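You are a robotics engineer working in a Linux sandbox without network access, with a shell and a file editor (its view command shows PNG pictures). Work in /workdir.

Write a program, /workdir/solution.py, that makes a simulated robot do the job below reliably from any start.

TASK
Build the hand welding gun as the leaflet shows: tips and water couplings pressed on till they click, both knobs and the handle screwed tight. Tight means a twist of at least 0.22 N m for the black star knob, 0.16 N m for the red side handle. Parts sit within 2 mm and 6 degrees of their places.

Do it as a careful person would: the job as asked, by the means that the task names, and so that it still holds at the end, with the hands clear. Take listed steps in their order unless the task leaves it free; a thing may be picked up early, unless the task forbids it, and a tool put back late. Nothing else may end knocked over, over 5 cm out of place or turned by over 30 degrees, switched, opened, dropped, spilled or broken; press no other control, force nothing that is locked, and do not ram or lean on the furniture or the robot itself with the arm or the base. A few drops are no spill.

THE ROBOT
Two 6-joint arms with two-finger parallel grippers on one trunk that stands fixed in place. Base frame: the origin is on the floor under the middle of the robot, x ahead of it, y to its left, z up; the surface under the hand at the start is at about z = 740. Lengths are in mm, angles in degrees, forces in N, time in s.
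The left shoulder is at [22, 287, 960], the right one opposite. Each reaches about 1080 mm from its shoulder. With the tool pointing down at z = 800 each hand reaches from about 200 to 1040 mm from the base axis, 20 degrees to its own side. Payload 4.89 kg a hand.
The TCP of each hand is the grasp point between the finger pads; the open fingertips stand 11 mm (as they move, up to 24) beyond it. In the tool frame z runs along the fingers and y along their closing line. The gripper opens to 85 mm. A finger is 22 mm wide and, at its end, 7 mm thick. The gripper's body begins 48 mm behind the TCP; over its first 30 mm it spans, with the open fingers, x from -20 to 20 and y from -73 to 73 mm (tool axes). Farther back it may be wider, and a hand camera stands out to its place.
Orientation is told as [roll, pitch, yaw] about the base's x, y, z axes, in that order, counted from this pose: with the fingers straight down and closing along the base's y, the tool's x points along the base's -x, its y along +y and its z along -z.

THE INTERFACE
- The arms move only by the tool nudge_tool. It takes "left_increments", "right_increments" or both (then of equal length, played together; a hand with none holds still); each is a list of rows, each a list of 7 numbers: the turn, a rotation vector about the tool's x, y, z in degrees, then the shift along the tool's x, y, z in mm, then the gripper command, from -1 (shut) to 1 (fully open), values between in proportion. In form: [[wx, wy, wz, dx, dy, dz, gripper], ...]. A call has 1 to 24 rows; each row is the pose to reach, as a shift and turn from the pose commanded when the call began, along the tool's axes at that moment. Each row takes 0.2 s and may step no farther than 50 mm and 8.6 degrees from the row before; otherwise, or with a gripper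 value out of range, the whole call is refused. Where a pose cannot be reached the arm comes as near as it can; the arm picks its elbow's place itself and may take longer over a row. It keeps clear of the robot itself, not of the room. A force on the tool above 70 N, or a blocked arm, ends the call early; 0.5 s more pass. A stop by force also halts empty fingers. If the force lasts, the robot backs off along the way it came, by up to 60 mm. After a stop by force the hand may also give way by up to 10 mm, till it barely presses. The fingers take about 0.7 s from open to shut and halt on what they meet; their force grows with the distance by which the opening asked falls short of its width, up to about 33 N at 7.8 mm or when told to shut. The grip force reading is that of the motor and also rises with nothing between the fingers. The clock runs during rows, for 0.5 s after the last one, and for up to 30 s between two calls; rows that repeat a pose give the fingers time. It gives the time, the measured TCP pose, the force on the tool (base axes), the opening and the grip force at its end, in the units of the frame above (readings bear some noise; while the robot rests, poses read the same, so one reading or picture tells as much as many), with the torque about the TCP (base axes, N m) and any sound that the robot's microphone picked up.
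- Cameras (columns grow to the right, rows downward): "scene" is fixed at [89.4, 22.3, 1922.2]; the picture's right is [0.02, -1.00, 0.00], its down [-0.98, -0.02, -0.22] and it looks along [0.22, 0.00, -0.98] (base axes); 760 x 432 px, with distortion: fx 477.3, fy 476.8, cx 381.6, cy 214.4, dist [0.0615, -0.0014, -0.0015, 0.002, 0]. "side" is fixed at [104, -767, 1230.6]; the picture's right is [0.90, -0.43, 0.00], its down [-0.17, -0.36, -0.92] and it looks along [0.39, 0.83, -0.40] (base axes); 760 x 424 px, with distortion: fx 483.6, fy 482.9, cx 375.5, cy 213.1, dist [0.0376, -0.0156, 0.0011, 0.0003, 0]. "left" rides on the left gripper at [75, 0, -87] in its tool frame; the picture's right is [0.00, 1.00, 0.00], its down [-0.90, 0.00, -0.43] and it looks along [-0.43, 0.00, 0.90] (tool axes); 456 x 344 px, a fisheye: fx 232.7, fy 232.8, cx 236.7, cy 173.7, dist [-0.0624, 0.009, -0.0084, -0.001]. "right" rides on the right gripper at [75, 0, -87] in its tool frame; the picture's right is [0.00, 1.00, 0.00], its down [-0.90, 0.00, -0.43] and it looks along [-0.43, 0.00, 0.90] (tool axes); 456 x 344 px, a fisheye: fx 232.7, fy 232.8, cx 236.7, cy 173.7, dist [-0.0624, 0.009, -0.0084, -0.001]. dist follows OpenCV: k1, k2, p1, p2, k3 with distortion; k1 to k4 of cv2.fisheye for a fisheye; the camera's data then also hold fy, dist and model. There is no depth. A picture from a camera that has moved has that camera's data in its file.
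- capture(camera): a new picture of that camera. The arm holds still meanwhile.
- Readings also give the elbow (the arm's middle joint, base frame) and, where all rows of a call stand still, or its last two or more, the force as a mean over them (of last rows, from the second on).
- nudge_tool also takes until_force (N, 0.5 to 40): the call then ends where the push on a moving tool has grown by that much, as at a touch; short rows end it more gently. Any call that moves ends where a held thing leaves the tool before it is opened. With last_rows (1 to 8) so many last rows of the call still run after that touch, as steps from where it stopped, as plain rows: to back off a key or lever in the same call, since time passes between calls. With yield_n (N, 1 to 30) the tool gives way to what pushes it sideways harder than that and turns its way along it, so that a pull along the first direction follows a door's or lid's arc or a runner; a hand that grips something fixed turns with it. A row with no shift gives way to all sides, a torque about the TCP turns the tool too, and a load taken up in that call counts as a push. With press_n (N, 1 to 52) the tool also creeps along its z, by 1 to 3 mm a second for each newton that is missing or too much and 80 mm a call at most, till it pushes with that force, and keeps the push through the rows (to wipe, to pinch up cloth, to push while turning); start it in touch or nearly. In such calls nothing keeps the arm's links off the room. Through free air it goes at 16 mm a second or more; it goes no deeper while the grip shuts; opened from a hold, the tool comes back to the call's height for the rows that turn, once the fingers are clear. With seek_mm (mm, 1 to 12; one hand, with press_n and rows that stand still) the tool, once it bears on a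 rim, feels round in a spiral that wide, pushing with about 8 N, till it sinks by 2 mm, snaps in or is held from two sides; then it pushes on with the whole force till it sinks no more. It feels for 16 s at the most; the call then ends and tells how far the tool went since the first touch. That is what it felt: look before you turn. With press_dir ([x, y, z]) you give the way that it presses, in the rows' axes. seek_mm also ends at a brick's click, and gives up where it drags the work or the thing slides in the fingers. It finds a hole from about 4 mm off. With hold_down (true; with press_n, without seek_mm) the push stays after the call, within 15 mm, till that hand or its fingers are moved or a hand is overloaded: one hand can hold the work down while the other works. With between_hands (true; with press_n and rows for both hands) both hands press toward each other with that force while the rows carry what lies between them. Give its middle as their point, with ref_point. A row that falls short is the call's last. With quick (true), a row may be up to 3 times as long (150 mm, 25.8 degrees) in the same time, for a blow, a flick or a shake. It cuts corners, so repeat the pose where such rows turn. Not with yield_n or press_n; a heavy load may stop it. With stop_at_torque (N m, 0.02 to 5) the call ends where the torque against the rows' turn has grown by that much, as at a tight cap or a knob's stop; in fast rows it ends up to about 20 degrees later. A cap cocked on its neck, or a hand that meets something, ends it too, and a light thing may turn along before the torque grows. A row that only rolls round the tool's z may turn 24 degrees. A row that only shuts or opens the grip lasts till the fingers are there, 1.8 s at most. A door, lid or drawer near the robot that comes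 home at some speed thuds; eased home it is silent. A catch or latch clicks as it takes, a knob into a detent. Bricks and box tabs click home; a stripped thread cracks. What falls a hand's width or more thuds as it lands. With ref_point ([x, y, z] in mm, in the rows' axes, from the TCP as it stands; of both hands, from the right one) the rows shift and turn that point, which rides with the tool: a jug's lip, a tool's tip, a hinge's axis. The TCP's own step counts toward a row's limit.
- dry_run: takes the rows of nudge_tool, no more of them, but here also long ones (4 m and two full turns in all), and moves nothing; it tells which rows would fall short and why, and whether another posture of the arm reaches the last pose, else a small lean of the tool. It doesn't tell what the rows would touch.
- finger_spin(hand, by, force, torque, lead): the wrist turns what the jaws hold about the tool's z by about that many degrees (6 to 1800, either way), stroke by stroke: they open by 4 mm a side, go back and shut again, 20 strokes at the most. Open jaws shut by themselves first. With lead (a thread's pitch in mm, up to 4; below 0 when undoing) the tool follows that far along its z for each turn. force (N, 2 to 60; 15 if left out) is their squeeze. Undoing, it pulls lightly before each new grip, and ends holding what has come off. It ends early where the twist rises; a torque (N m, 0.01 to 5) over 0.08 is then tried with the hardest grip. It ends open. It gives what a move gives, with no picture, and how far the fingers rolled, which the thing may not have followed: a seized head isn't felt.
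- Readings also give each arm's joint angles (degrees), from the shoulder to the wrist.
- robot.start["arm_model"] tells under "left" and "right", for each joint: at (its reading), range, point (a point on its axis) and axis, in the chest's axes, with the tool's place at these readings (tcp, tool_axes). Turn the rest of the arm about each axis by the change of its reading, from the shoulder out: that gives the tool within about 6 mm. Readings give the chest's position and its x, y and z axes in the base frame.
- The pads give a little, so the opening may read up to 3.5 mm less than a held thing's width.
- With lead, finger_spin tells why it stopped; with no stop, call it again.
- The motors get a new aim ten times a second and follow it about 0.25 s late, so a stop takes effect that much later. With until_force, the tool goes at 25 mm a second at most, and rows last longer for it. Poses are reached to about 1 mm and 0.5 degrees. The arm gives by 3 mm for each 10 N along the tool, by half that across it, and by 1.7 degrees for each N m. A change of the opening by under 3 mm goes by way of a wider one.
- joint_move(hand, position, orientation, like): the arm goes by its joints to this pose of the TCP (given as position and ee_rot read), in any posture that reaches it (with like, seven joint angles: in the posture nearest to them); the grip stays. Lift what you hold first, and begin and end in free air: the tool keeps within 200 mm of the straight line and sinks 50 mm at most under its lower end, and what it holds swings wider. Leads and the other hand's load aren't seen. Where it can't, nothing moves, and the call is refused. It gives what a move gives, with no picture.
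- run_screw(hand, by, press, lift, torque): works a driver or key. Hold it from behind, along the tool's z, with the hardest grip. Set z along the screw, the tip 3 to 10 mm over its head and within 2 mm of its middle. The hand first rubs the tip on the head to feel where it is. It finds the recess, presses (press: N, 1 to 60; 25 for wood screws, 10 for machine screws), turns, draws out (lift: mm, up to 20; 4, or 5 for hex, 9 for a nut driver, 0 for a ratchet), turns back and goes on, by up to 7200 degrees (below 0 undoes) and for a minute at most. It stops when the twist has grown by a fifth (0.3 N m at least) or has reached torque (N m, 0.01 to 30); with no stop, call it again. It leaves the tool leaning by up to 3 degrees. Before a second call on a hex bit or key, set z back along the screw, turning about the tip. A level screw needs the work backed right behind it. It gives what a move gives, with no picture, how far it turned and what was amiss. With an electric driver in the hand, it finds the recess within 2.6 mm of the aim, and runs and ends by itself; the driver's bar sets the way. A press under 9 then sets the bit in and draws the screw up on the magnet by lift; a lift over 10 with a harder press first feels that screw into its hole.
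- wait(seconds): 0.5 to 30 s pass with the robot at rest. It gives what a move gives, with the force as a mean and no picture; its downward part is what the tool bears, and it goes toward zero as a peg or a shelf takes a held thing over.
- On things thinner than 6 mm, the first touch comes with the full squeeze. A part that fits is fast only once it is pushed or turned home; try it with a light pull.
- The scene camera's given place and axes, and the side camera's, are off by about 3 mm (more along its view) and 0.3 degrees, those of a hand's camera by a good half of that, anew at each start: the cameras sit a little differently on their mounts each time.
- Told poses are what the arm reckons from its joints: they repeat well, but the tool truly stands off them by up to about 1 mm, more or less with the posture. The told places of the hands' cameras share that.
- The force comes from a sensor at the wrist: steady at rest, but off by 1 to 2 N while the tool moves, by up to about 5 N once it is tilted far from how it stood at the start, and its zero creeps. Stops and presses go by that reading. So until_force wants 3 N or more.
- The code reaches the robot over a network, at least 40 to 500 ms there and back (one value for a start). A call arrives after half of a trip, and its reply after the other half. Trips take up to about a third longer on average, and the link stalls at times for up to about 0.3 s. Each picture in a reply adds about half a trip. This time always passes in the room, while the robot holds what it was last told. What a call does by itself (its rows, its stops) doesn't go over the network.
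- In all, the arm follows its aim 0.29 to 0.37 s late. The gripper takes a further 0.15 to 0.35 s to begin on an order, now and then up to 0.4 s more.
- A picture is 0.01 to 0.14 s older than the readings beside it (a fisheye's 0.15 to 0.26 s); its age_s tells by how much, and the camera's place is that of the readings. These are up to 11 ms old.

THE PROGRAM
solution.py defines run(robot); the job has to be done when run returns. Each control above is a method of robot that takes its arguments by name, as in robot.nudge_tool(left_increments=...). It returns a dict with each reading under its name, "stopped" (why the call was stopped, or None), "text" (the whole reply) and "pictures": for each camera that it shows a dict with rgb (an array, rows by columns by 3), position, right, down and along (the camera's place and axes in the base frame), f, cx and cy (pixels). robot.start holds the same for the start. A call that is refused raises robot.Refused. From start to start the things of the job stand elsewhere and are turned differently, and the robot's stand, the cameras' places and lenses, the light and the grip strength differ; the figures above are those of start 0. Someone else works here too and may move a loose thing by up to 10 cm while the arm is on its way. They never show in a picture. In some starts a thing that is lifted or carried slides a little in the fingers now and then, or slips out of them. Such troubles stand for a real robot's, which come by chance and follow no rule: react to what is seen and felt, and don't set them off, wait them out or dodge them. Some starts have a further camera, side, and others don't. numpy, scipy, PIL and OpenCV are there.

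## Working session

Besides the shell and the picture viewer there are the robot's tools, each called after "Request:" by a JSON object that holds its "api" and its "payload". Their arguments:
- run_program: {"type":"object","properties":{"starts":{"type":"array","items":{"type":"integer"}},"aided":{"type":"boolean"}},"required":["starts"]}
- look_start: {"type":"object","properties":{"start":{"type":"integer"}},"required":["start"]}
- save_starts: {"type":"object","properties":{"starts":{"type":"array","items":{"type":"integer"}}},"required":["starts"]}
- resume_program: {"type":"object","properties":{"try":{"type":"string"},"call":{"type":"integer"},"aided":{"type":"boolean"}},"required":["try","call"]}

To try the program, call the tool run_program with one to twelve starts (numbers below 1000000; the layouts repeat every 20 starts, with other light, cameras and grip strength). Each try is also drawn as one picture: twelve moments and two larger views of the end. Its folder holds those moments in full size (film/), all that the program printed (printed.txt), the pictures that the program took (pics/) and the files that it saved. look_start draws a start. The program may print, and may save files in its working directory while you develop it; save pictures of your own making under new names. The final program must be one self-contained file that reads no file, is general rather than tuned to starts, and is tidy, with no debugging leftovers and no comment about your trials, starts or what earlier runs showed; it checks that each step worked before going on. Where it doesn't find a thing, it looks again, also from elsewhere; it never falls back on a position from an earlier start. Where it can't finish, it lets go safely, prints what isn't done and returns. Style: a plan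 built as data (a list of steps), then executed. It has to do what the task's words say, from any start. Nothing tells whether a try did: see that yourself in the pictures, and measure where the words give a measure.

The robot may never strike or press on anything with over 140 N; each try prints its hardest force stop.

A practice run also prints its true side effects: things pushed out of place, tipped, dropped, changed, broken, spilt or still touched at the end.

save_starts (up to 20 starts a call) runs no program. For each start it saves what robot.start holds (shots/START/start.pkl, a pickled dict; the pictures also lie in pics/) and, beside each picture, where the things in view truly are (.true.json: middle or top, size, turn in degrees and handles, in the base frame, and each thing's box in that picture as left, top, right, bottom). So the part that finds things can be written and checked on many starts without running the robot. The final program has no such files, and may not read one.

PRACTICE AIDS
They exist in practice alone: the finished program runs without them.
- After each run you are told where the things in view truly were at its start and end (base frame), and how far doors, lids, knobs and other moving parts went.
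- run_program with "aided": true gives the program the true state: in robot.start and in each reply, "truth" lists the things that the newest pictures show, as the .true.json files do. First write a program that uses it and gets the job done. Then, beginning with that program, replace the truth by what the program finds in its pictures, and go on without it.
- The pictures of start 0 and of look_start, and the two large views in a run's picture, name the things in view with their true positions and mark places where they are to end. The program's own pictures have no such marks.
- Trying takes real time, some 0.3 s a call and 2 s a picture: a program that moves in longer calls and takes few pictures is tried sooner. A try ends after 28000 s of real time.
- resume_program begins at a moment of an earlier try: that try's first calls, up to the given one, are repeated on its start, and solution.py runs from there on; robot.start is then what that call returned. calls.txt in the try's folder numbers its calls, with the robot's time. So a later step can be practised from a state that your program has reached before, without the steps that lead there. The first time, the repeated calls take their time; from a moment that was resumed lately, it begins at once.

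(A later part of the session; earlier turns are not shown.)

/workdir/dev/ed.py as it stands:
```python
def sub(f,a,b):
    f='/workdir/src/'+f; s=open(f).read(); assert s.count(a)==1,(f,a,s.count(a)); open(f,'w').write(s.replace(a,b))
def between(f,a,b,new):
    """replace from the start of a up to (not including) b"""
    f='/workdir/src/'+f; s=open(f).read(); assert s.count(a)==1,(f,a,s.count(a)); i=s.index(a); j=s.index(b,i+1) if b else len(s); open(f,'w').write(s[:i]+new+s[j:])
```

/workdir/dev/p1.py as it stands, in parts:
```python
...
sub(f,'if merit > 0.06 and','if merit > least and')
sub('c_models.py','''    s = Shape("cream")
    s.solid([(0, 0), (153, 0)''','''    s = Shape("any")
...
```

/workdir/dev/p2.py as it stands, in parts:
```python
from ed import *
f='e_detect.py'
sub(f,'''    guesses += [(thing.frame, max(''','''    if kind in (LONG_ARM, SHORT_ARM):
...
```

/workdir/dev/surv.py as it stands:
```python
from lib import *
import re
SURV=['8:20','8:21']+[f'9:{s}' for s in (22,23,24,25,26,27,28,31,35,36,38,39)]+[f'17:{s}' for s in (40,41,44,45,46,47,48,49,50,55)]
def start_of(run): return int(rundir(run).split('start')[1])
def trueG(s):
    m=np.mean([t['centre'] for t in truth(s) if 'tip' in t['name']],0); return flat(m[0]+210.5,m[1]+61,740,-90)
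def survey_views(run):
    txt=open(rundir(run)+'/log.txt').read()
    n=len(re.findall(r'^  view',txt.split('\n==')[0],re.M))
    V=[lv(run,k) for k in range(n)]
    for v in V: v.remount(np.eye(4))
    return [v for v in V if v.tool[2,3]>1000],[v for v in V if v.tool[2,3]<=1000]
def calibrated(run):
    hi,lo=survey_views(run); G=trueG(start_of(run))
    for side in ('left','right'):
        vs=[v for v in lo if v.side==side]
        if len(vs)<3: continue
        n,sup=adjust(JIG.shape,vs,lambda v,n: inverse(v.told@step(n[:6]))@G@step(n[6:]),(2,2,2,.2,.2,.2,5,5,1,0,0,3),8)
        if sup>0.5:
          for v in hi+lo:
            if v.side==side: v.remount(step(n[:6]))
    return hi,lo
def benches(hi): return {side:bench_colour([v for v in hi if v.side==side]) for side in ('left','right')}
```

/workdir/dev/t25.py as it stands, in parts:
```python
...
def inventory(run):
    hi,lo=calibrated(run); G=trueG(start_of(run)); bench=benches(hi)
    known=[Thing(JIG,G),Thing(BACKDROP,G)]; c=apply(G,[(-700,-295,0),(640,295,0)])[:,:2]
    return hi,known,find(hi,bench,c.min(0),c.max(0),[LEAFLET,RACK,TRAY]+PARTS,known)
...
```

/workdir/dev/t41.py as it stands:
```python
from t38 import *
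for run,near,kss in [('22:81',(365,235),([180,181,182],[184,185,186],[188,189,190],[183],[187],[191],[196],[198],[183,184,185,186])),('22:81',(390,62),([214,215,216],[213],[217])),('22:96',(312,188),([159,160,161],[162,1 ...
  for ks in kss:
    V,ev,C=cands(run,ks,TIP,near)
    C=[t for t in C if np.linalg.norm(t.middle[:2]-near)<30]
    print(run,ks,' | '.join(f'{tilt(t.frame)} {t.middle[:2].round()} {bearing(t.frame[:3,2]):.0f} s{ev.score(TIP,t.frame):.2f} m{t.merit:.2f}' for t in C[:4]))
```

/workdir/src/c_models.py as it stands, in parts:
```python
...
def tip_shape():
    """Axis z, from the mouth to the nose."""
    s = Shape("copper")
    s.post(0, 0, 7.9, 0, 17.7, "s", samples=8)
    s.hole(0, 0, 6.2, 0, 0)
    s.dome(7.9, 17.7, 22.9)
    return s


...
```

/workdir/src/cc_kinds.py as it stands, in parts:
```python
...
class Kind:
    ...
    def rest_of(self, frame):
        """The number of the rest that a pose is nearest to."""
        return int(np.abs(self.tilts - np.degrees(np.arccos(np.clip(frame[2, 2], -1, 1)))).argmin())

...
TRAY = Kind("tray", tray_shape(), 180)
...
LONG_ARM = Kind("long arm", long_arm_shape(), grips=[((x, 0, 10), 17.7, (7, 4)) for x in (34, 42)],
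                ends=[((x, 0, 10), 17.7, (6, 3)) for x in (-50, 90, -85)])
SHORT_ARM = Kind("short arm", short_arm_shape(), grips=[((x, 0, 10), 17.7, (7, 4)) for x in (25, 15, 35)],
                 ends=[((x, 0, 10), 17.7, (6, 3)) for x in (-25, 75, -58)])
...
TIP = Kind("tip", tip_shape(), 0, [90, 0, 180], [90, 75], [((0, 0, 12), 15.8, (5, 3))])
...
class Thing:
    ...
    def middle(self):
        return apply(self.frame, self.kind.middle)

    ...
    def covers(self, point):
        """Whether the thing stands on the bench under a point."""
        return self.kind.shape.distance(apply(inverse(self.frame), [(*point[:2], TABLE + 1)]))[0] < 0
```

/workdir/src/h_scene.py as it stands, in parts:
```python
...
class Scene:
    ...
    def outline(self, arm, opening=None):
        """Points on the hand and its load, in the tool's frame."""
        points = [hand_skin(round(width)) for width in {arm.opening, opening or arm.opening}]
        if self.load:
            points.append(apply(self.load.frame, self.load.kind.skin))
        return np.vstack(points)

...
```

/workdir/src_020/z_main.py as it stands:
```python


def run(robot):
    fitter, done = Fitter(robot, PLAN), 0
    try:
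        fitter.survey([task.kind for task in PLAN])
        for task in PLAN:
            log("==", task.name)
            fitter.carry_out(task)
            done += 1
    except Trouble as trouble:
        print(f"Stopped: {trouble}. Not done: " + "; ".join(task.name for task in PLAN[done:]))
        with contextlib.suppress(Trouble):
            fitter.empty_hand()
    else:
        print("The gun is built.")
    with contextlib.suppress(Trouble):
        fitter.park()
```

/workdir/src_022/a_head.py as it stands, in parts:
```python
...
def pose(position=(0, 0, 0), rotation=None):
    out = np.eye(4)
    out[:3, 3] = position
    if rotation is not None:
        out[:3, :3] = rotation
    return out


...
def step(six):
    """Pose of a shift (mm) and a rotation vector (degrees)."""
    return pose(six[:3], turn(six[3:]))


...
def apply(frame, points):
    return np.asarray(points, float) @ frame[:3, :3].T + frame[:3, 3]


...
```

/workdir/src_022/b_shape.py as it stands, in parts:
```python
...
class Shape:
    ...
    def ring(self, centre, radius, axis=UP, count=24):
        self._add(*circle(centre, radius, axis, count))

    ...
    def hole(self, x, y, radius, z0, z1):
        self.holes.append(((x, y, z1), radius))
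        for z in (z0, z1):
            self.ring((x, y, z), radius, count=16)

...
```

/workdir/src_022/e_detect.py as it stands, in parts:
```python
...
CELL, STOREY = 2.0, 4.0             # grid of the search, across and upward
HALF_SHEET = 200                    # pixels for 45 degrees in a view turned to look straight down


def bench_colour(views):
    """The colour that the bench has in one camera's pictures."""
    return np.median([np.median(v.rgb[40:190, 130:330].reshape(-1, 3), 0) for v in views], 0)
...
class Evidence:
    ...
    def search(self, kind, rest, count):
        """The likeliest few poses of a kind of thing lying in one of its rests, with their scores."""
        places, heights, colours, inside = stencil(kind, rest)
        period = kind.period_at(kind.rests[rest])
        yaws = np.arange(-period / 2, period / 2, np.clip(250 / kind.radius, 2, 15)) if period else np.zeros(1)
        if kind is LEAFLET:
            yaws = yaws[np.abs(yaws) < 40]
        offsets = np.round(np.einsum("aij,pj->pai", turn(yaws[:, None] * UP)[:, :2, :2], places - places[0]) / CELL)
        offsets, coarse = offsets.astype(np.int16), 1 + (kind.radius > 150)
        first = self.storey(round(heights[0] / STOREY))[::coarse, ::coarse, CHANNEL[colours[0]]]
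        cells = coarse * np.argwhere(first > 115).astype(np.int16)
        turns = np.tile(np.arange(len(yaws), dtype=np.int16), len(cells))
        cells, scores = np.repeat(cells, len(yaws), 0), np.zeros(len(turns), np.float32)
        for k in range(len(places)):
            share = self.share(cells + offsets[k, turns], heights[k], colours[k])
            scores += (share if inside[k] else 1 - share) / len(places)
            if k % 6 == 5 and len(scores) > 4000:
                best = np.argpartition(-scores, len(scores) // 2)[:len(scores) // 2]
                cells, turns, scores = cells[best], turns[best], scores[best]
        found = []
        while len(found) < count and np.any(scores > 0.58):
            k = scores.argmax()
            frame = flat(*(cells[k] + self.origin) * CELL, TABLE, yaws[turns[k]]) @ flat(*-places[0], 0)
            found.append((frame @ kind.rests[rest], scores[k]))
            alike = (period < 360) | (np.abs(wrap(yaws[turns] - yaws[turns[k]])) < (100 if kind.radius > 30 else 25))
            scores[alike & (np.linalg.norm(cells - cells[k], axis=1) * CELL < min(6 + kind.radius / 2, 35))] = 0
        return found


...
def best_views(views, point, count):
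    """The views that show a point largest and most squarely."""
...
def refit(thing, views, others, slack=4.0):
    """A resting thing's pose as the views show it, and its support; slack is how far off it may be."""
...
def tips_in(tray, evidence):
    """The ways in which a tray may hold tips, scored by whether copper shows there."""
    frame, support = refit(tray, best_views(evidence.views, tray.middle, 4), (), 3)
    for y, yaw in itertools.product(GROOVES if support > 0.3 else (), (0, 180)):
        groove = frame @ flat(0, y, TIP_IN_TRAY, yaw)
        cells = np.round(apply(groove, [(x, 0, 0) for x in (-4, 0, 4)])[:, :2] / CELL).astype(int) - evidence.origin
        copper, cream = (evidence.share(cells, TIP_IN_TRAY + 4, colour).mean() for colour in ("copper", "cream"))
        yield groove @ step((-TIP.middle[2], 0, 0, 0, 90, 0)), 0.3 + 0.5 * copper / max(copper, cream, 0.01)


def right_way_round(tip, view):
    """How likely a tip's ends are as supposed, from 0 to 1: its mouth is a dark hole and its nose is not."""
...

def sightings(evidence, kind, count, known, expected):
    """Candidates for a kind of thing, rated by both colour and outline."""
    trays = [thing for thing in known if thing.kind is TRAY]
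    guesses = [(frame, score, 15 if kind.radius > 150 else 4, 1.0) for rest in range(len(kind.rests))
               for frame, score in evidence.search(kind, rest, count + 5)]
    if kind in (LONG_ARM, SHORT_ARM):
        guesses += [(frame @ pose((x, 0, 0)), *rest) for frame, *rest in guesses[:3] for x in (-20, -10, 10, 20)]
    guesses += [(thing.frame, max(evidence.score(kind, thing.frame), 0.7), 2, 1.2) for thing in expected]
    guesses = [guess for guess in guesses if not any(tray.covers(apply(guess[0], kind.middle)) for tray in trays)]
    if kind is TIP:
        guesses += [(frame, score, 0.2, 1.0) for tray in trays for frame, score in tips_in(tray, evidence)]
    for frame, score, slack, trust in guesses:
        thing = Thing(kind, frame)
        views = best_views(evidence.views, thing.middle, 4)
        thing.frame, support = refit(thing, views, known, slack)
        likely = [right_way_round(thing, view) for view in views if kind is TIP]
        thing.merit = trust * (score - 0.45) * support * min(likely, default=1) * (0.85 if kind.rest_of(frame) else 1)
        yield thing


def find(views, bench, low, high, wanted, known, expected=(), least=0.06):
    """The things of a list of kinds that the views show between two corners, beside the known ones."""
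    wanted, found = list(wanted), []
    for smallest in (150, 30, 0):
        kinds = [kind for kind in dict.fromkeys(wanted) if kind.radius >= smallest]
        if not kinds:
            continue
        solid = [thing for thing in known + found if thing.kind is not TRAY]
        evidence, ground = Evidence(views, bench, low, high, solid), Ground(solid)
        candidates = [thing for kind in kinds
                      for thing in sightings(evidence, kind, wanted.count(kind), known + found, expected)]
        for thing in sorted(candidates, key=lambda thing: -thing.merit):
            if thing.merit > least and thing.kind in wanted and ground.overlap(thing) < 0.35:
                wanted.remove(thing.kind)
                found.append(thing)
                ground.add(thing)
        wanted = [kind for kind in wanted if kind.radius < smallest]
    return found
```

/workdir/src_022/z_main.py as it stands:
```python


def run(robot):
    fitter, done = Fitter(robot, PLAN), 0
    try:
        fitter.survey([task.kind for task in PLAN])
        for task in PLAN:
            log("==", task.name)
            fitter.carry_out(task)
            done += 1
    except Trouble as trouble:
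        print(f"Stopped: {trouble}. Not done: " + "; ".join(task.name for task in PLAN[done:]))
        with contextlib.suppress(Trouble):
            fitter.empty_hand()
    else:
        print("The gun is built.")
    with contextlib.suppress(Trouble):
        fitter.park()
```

View /workdir/t.png

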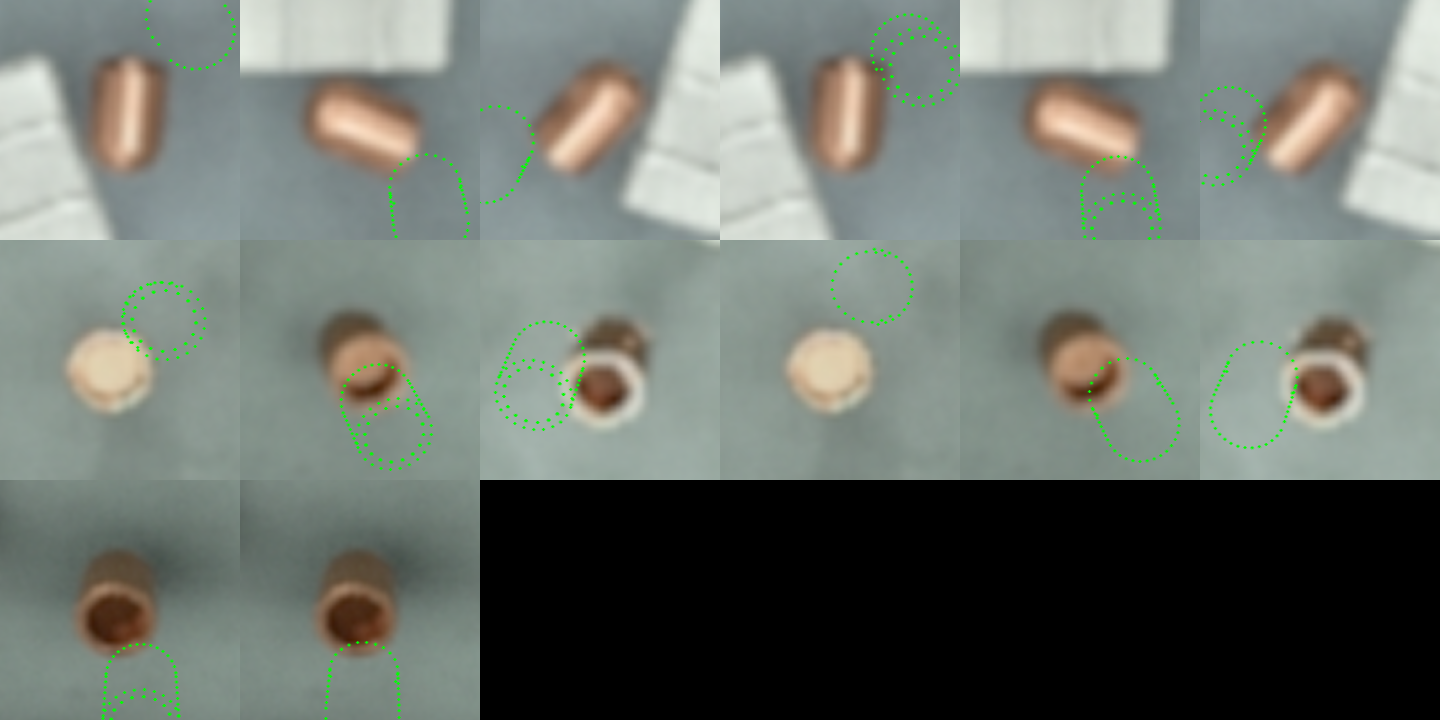

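```bash
cd /workdir/dev; sed -n 31,149p ../src/b_shape.py
```

```text
class Shape:
    """A rigid thing: the edges a camera sees, and convex solids that hide and collide."""

    def __init__(self, colour):
        self.colour = colour        # of the solids added next
        self.points, self.tangents = np.zeros((0, 3)), np.zeros((0, 3))
        self.rods, self.domes = [], []      # their outline depends on the viewpoint
        self.solids, self.holes = [], []

    def _add(self, points, tangents):
        self.points = np.vstack([self.points, points])
        self.tangents = np.vstack([self.tangents, tangents])

    def line(self, corners, z, spacing=3.0, frame=np.eye(4)):
        for a, b in zip(corners, corners[1:]):
            a, b = apply(frame, [(*a, z), (*b, z)])
            count = max(1, round(np.linalg.norm(b - a) / spacing))
            along = (np.arange(count)[:, None] + 0.5) / count
            self._add(a + along * (b - a), np.tile(unit(b - a), (count, 1)))

    def ring(self, centre, radius, axis=UP, count=24):
        self._add(*circle(centre, radius, axis, count))

    def solid(self, outline, z0, z1, frame=np.eye(4)):
        """A prism on a convex, anticlockwise outline."""
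        outline = np.array(outline, float)
        sides = np.roll(outline, -1, 0) - outline
        normals = unit(np.c_[sides[:, 1], -sides[:, 0], np.zeros(len(sides))])
        offsets = np.r_[(normals[:, :2] * outline).sum(1), z1, -z0]
        normals = np.vstack([normals, UP, -UP]) @ frame[:3, :3].T
        corners = apply(frame, [(x, y, z) for x, y in outline for z in (z0, z1)])
        self.solids.append(Solid(normals, offsets + normals @ frame[:3, 3], corners, self.colour))

    def block(self, x0, x1, y0, y1, z0, z1, rounded=1.0, spacing=3.0):
        self.solid(rectangle(x0, x1, y0, y1), z0, z1)
        for y in (y0, y1):
            self.line([(x0 + rounded, y), (x1 - rounded, y)], z1, spacing)
        for x in (x0, x1):
            self.line([(x, y0 + rounded), (x, y1 - rounded)], z1, spacing)

    def rod(self, start, end, radius, rims="", samples=4, taper=0.0):
        """A cylinder, or a cone that narrows by taper; rims names the ends that show a circle."""
        start, end = np.array(start, float), np.array(end, float)
        axis = unit(end - start)
        self.solid(arc(0, 0, radius - taper / 2), 0, np.linalg.norm(end - start),
                   pose(start, np.array([*across(axis), axis]).T))
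        if samples:
            self.rods.append((start, end, radius, taper, samples))
        if "s" in rims:
            self.ring(start, radius, axis)
        if "e" in rims:
            self.ring(end, radius - taper, axis)

    def post(self, x, y, radius, z0, z1, rims="", samples=4, taper=0.0):
        self.rod((x, y, z0), (x, y, z1), radius, rims, samples, taper)

    def dome(self, radius, z0, z1):
        self.domes.append((z0 * UP, np.array([radius, radius, z1 - z0])))
        self.post(0, 0, 0.72 * radius, z0, z0 + 0.69 * (z1 - z0), samples=0)
        self.post(0, 0, 0.3 * radius, z0, z1, samples=0)

    def hole(self, x, y, radius, z0, z1):
        self.holes.append(((x, y, z1), radius))
        for z in (z0, z1):
            self.ring((x, y, z), radius, count=16)

    def edges(self, eye):
        """Edge points and their directions, as seen from eye."""
        points, tangents = [self.points], [self.tangents]
        for centre, radii in self.domes:
            rim, along = circle(0, 1, unit((eye - centre) / radii), 32)
            points.append((centre + rim * radii)[rim[:, 2] > 0])
            tangents.append(unit(along * radii)[rim[:, 2] > 0])
        for start, end, radius, taper, samples in self.rods:
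            axis = unit(end - start)
            out = eye - start - axis * ((eye - start) @ axis)
            near = min(1.0, radius / max(np.linalg.norm(out), 1e-6))
            for side in (1, -1):
                rim = near * unit(out) + side * np.sqrt(1 - near ** 2) * np.cross(axis, unit(out))
                first, run = start + radius * rim, end - start - taper * rim
                points.append(first + (np.arange(samples)[:, None] + 0.5) / samples * run)
                tangents.append(np.tile(unit(run), (samples, 1)))
        return np.vstack(points), np.vstack(tangents)

    def hides(self, points, eye, margin=-0.6):
        """Which points lie behind a solid, each solid grown by margin."""
        hidden = np.zeros(len(points), bool)
        for solid in self.solids:
            rate = (eye - points) @ solid.normals.T
            rate[np.abs(rate) < 1e-9] = 1e-9
            t = (solid.offsets + margin - points @ solid.normals.T) / rate
            hidden |= np.where(rate < 0, t, 0).max(1) < np.where(rate > 0, t, 1).min(1).clip(max=1)
        return hidden

    def distance(self, points):
        """About how far each point lies outside the shape."""
        return np.min([(points @ solid.normals.T - solid.offsets).max(1) for solid in self.solids], 0)

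    def corners(self):
        return np.vstack([solid.corners for solid in self.solids])

    def relief(self, frame, cell=1.0, border=0):
        """The shape seen from straight above, on a grid: heights (-inf beside it) and colours."""
        corners = apply(frame, self.corners())[:, :2] / cell
        origin = np.floor(corners.min(0)).astype(int) - border
        size = np.ceil(corners.max(0)).astype(int) + border + 1 - origin
        heights, colours = np.full(size, -np.inf), np.full(size, "", object)
        for solid in self.solids:
            normals = solid.normals @ frame[:3, :3].T
            corners = apply(frame, solid.corners)[:, :2] / cell - origin
            (x0, y0), (x1, y1) = corners.min(0).astype(int), corners.max(0).astype(int) + 1
            places = cell * (np.stack(np.mgrid[x0:x1, y0:y1], -1) + origin)
            room = solid.offsets + normals @ frame[:3, 3] - places @ normals[:, :2].T
            slope = np.where(np.abs(normals[:, 2]) < 1e-6, 1e-6, normals[:, 2])
            top, bottom = (room / slope)[..., slope > 0].min(-1), (room / slope)[..., slope < 0].max(-1)
            seen = (top >= bottom) & (top > heights[x0:x1, y0:y1])
            heights[x0:x1, y0:y1][seen] = top[seen]
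            colours[x0:x1, y0:y1][seen] = solid.colour
        return Relief(origin, heights, colours)
```

```bash
cd /workdir/dev; python3 - <<'E'
from ed import *
sub('c_models.py',"    s.hole(0, 0, 6.2, 0, 0)\n","    s.ring((0, 0, 0), 6.2)\n")
between('e_detect.py',"def sightings(","def find(",'''def sightings(evidence, kind, count, known, expected):
    """Candidates for a kind of thing, rated by both colour and outline."""
    trays = [thing for thing in known if thing.kind is TRAY]
    slacks = (15,) if kind.radius > 150 else (4, 1.2) if kind is TIP else (4,)
    guesses = [Guess(frame, slack) for rest in range(len(kind.rests))
               for frame in evidence.search(kind, rest, count + 5) for slack in slacks]
    if kind in (LONG_ARM, SHORT_ARM):
        guesses += [Guess(guess.frame @ pose((x, 0, 0)), 4) for guess in guesses[:3] for x in (-20, -10, 10, 20)]
    guesses += [Guess(thing.frame, 2, 0.7, 1.2) for thing in expected]
    guesses = [guess for guess in guesses if not any(tray.covers(apply(guess.frame, kind.middle)) for tray in trays)]
    if kind is TIP:
        guesses += [guess for tray in trays for guess in tips_in(tray, evidence)]
    for guess in guesses:
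        thing = Thing(kind, guess.frame)
        views = best_views(evidence.views, thing.middle, 4)
        thing.frame, support = refit(thing, views, known, guess.slack)
        score = max(guess.score, evidence.score(kind, thing.frame) if guess.slack > 1 else 0)
        likely = min((right_way_round(thing, view) for view in views if kind is TIP), default=1)
        thing.merit = guess.trust * (score - 0.45) * support * likely * (0.85 if kind.rest_of(thing.frame) else 1)
        yield thing


''')
sub('e_detect.py','''        yield groove @ step((-TIP.middle[2], 0, 0, 0, 90, 0)), 0.3 + 0.5 * copper / max(copper, cream, 0.01)''',
'''        yield Guess(groove @ step((-TIP.middle[2], 0, 0, 0, 90, 0)), 0.2, 0.3 + 0.5 * copper / max(copper, cream, 0.01))''')
sub('e_detect.py','''HALF_SHEET = 200                    # pixels for 45 degrees in a view turned to look straight down
''','''HALF_SHEET = 200                    # pixels for 45 degrees in a view turned to look straight down

# A pose worth a closer look: how far off it may be, the least score that it gets for its colours, and a weight.
Guess = namedtuple("Guess", "frame slack score trust", defaults=(0.0, 1.0))
''')
sub('e_detect.py','lying in one of its rests, with their scores."""','lying in one of its rests."""')
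sub('e_detect.py',"found.append((frame @ kind.rests[rest], scores[k]))","found.append(frame @ kind.rests[rest])")
E
python3 t41.py; sed -i 's/c=apply(G,\[(-700,-295,0),(640,295,0)\])/c=apply(G,[(-700,-295,0),(640,425,0)])/' t25.py
```

```text
22:81 [180, 181, 182] 0 [356. 235.] 0 s0.87 m0.22 | 0 [356. 235.] 0 s0.87 m0.22 | 180 [356. 235.] 0 s0.88 m0.21 | 180 [356. 235.] 0 s0.88 m0.21
22:81 [184, 185, 186] 180 [356. 235.] 0 s0.88 m0.22 | 180 [356. 235.] 0 s0.88 m0.22 | 0 [356. 235.] 0 s0.90 m0.18 | 0 [356. 235.] 0 s0.90 m0.18
22:81 [188, 189, 190] 180 [356. 235.] 0 s0.88 m0.22 | 180 [356. 235.] 0 s0.88 m0.22 | 0 [355. 235.] 0 s0.88 m0.18 | 0 [356. 235.] 0 s0.90 m0.17
22:81 [183] 0 [347. 235.] 0 s0.72 m0.02 | 180 [345. 237.] 0 s0.73 m0.02 | 0 [345. 236.] 0 s0.63 m0.02 | 180 [344. 237.] 0 s0.68 m0.02
22:81 [187] 90 [354. 235.] 179 s0.74 m0.10 | 90 [354. 235.] 179 s0.74 m0.09 | 180 [356. 235.] 0 s0.66 m0.08 | 0 [359. 235.] 0 s0.67 m0.07
22:81 [191] 180 [356. 235.] 0 s0.65 m0.06 | 0 [355. 236.] 0 s0.60 m0.04 | 90 [356. 235.] -14 s0.68 m0.03 | 90 [356. 236.] -3 s0.69 m0.03
22:81 [196] 90 [350. 241.] 76 s0.69 m0.05 | 90 [352. 239.] 86 s0.71 m0.04 | 90 [351. 242.] 54 s0.65 m0.03 | 90 [349. 232.] -90 s0.66 m0.02
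22:81 [198] 90 [350. 239.] 89 s0.74 m0.05 | 90 [351. 239.] 89 s0.74 m0.04 | 0 [345. 236.] 0 s0.70 m0.02 | 180 [345. 236.] 0 s0.83 m0.02
22:81 [183, 184, 185, 186] 180 [356. 235.] 0 s0.79 m0.16 | 180 [356. 235.] 0 s0.79 m0.15 | 90 [351. 236.] -180 s0.74 m0.10 | 90 [352. 235.] 177 s0.74 m0.10
22:81 [214, 215, 216] 180 [389.  60.] 0 s0.89 m0.21 | 180 [389.  60.] 0 s0.89 m0.20 | 0 [389.  59.] 0 s0.91 m0.18 | 0 [389.  60.] 0 s0.91 m0.18
22:81 [213] 90 [383.  65.] 81 s0.71 m0.04 | 90 [380.  58.] 129 s0.63 m0.02 | 90 [387.  59.] 122 s0.73 m0.02 | 90 [386.  63.] 90 s0.72 m0.02
22:81 [217] 90 [388.  61.] -104 s0.93 m0.14 | 0 [389.  60.] 0 s0.81 m0.13 | 90 [388.  58.] -98 s0.85 m0.13 | 0 [389.  60.] 0 s0.81 m0.13
22:96 [159, 160, 161] 90 [314. 187.] -113 s0.91 m0.24 | 90 [314. 189.] 64 s0.89 m0.20 | 90 [313. 187.] -141 s0.85 m0.14 | 90 [312. 190.] 94 s0.86 m0.13
22:96 [162, 163, 164] 90 [313. 187.] -116 s0.91 m0.22 | 90 [315. 189.] 62 s0.89 m0.18 | 90 [312. 188.] -127 s0.87 m0.16 | 90 [314. 191.] 38 s0.81 m0.15
22:96 [165, 166, 167] 90 [314. 187.] -113 s0.91 m0.25 | 90 [313. 187.] -117 s0.91 m0.22 | 90 [314. 189.] 63 s0.90 m0.20 | 90 [315. 189.] 76 s0.90 m0.17
```

```bash
cd /workdir; ls; wc -l src/*.py; cat dev/mk.sh; cat dev/t25.py
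```

```text
__pycache__
dev
m0.png
m1.png
pics
runs
shots
solution.py
src
src_017
src_020
src_022
start0
t.png
t2.png
t3.png
   69 src/a_head.py
  149 src/b_shape.py
  234 src/c_models.py
  104 src/cc_kinds.py
  124 src/d_vision.py
   35 src/dd_ground.py
  256 src/e_detect.py
  192 src/f_arm.py
  152 src/g_plan.py
  188 src/h_scene.py
  431 src/i_work.py
   31 src/y_steps.py
   18 src/z_main.py
 1983 total
#!/bin/bash
# mk.sh [experiment.py] : build solution.py with debugging
cd /workdir; export LC_ALL=C; cat src/[a-y]*.py dev/debug.py ${1:-src/z_main.py} > solution.py; python3 -m py_compile solution.py
from surv import *
PARTS=[t.kind for t in PLAN]
NAME={'flanged bush':BUSH,'long copper arm':LONG_ARM,'short copper arm':SHORT_ARM,'air cylinder':CYLINDER,'clevis pin':PIN,'copper shunt':SHUNT,'steel collar':COLLAR,'nylon spacer':SPACER,'yellow side plate':PLATE,'black star knob':KNOB,'copper gun tip':TIP}
def inventory(run):
    hi,lo=calibrated(run); G=trueG(start_of(run)); bench=benches(hi)
    known=[Thing(JIG,G),Thing(BACKDROP,G)]; c=apply(G,[(-700,-295,0),(640,425,0)])[:,:2]
    return hi,known,find(hi,bench,c.min(0),c.max(0),[LEAFLET,RACK,TRAY]+PARTS,known)
def one(run):
    s=start_of(run); t0=time.time(); hi,known,found=inventory(run); G=trueG(s); o=[]
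    for t in truth(s):
        f=min([f for f in found if f.kind is NAME[t['name']]],key=lambda f:np.linalg.norm(f.middle[:2]-t['centre'][:2]),default=None)
        d=np.linalg.norm(f.middle[:2]-t['centre'][:2]) if f else 999
        if d>3.5: o.append(f"MISS {t['name']} {d:.0f}")
        elif f.kind in (LONG_ARM,SHORT_ARM,SHUNT) and abs(wrap(yaw_of(f.frame)-t['yaw']))>5: o.append(f"YAW {t['name']}")
    print(run,f'{time.time()-t0:.0f}s',len(found),'leaf',*[f'{(inverse(G)@k.frame)[:2,3].round()} {yaw_of(k.frame):.0f} {k.merit:.2f}' for k in found if k.kind is LEAFLET],o,[f'{f.kind.name[:7]} {f.merit:.2f}' for f in sorted(found,key=lambda f:f.merit)[:3]],[(f.kind.name,round(f.frame[2,2],1)) for f in found if f.frame[2,2]<.9 and f.kind is not TIP],flush=True)
    return s,[(t.kind.name,t.frame) for t in known+found]
if __name__=='__main__':
    import multiprocessing as mp
    with mp.Pool(2) as p: W=dict(p.map(one,sys.argv[1:] or SURV,1))
    if not sys.argv[1:]: pickle.dump(W,open('worlds.pkl','wb'))
```

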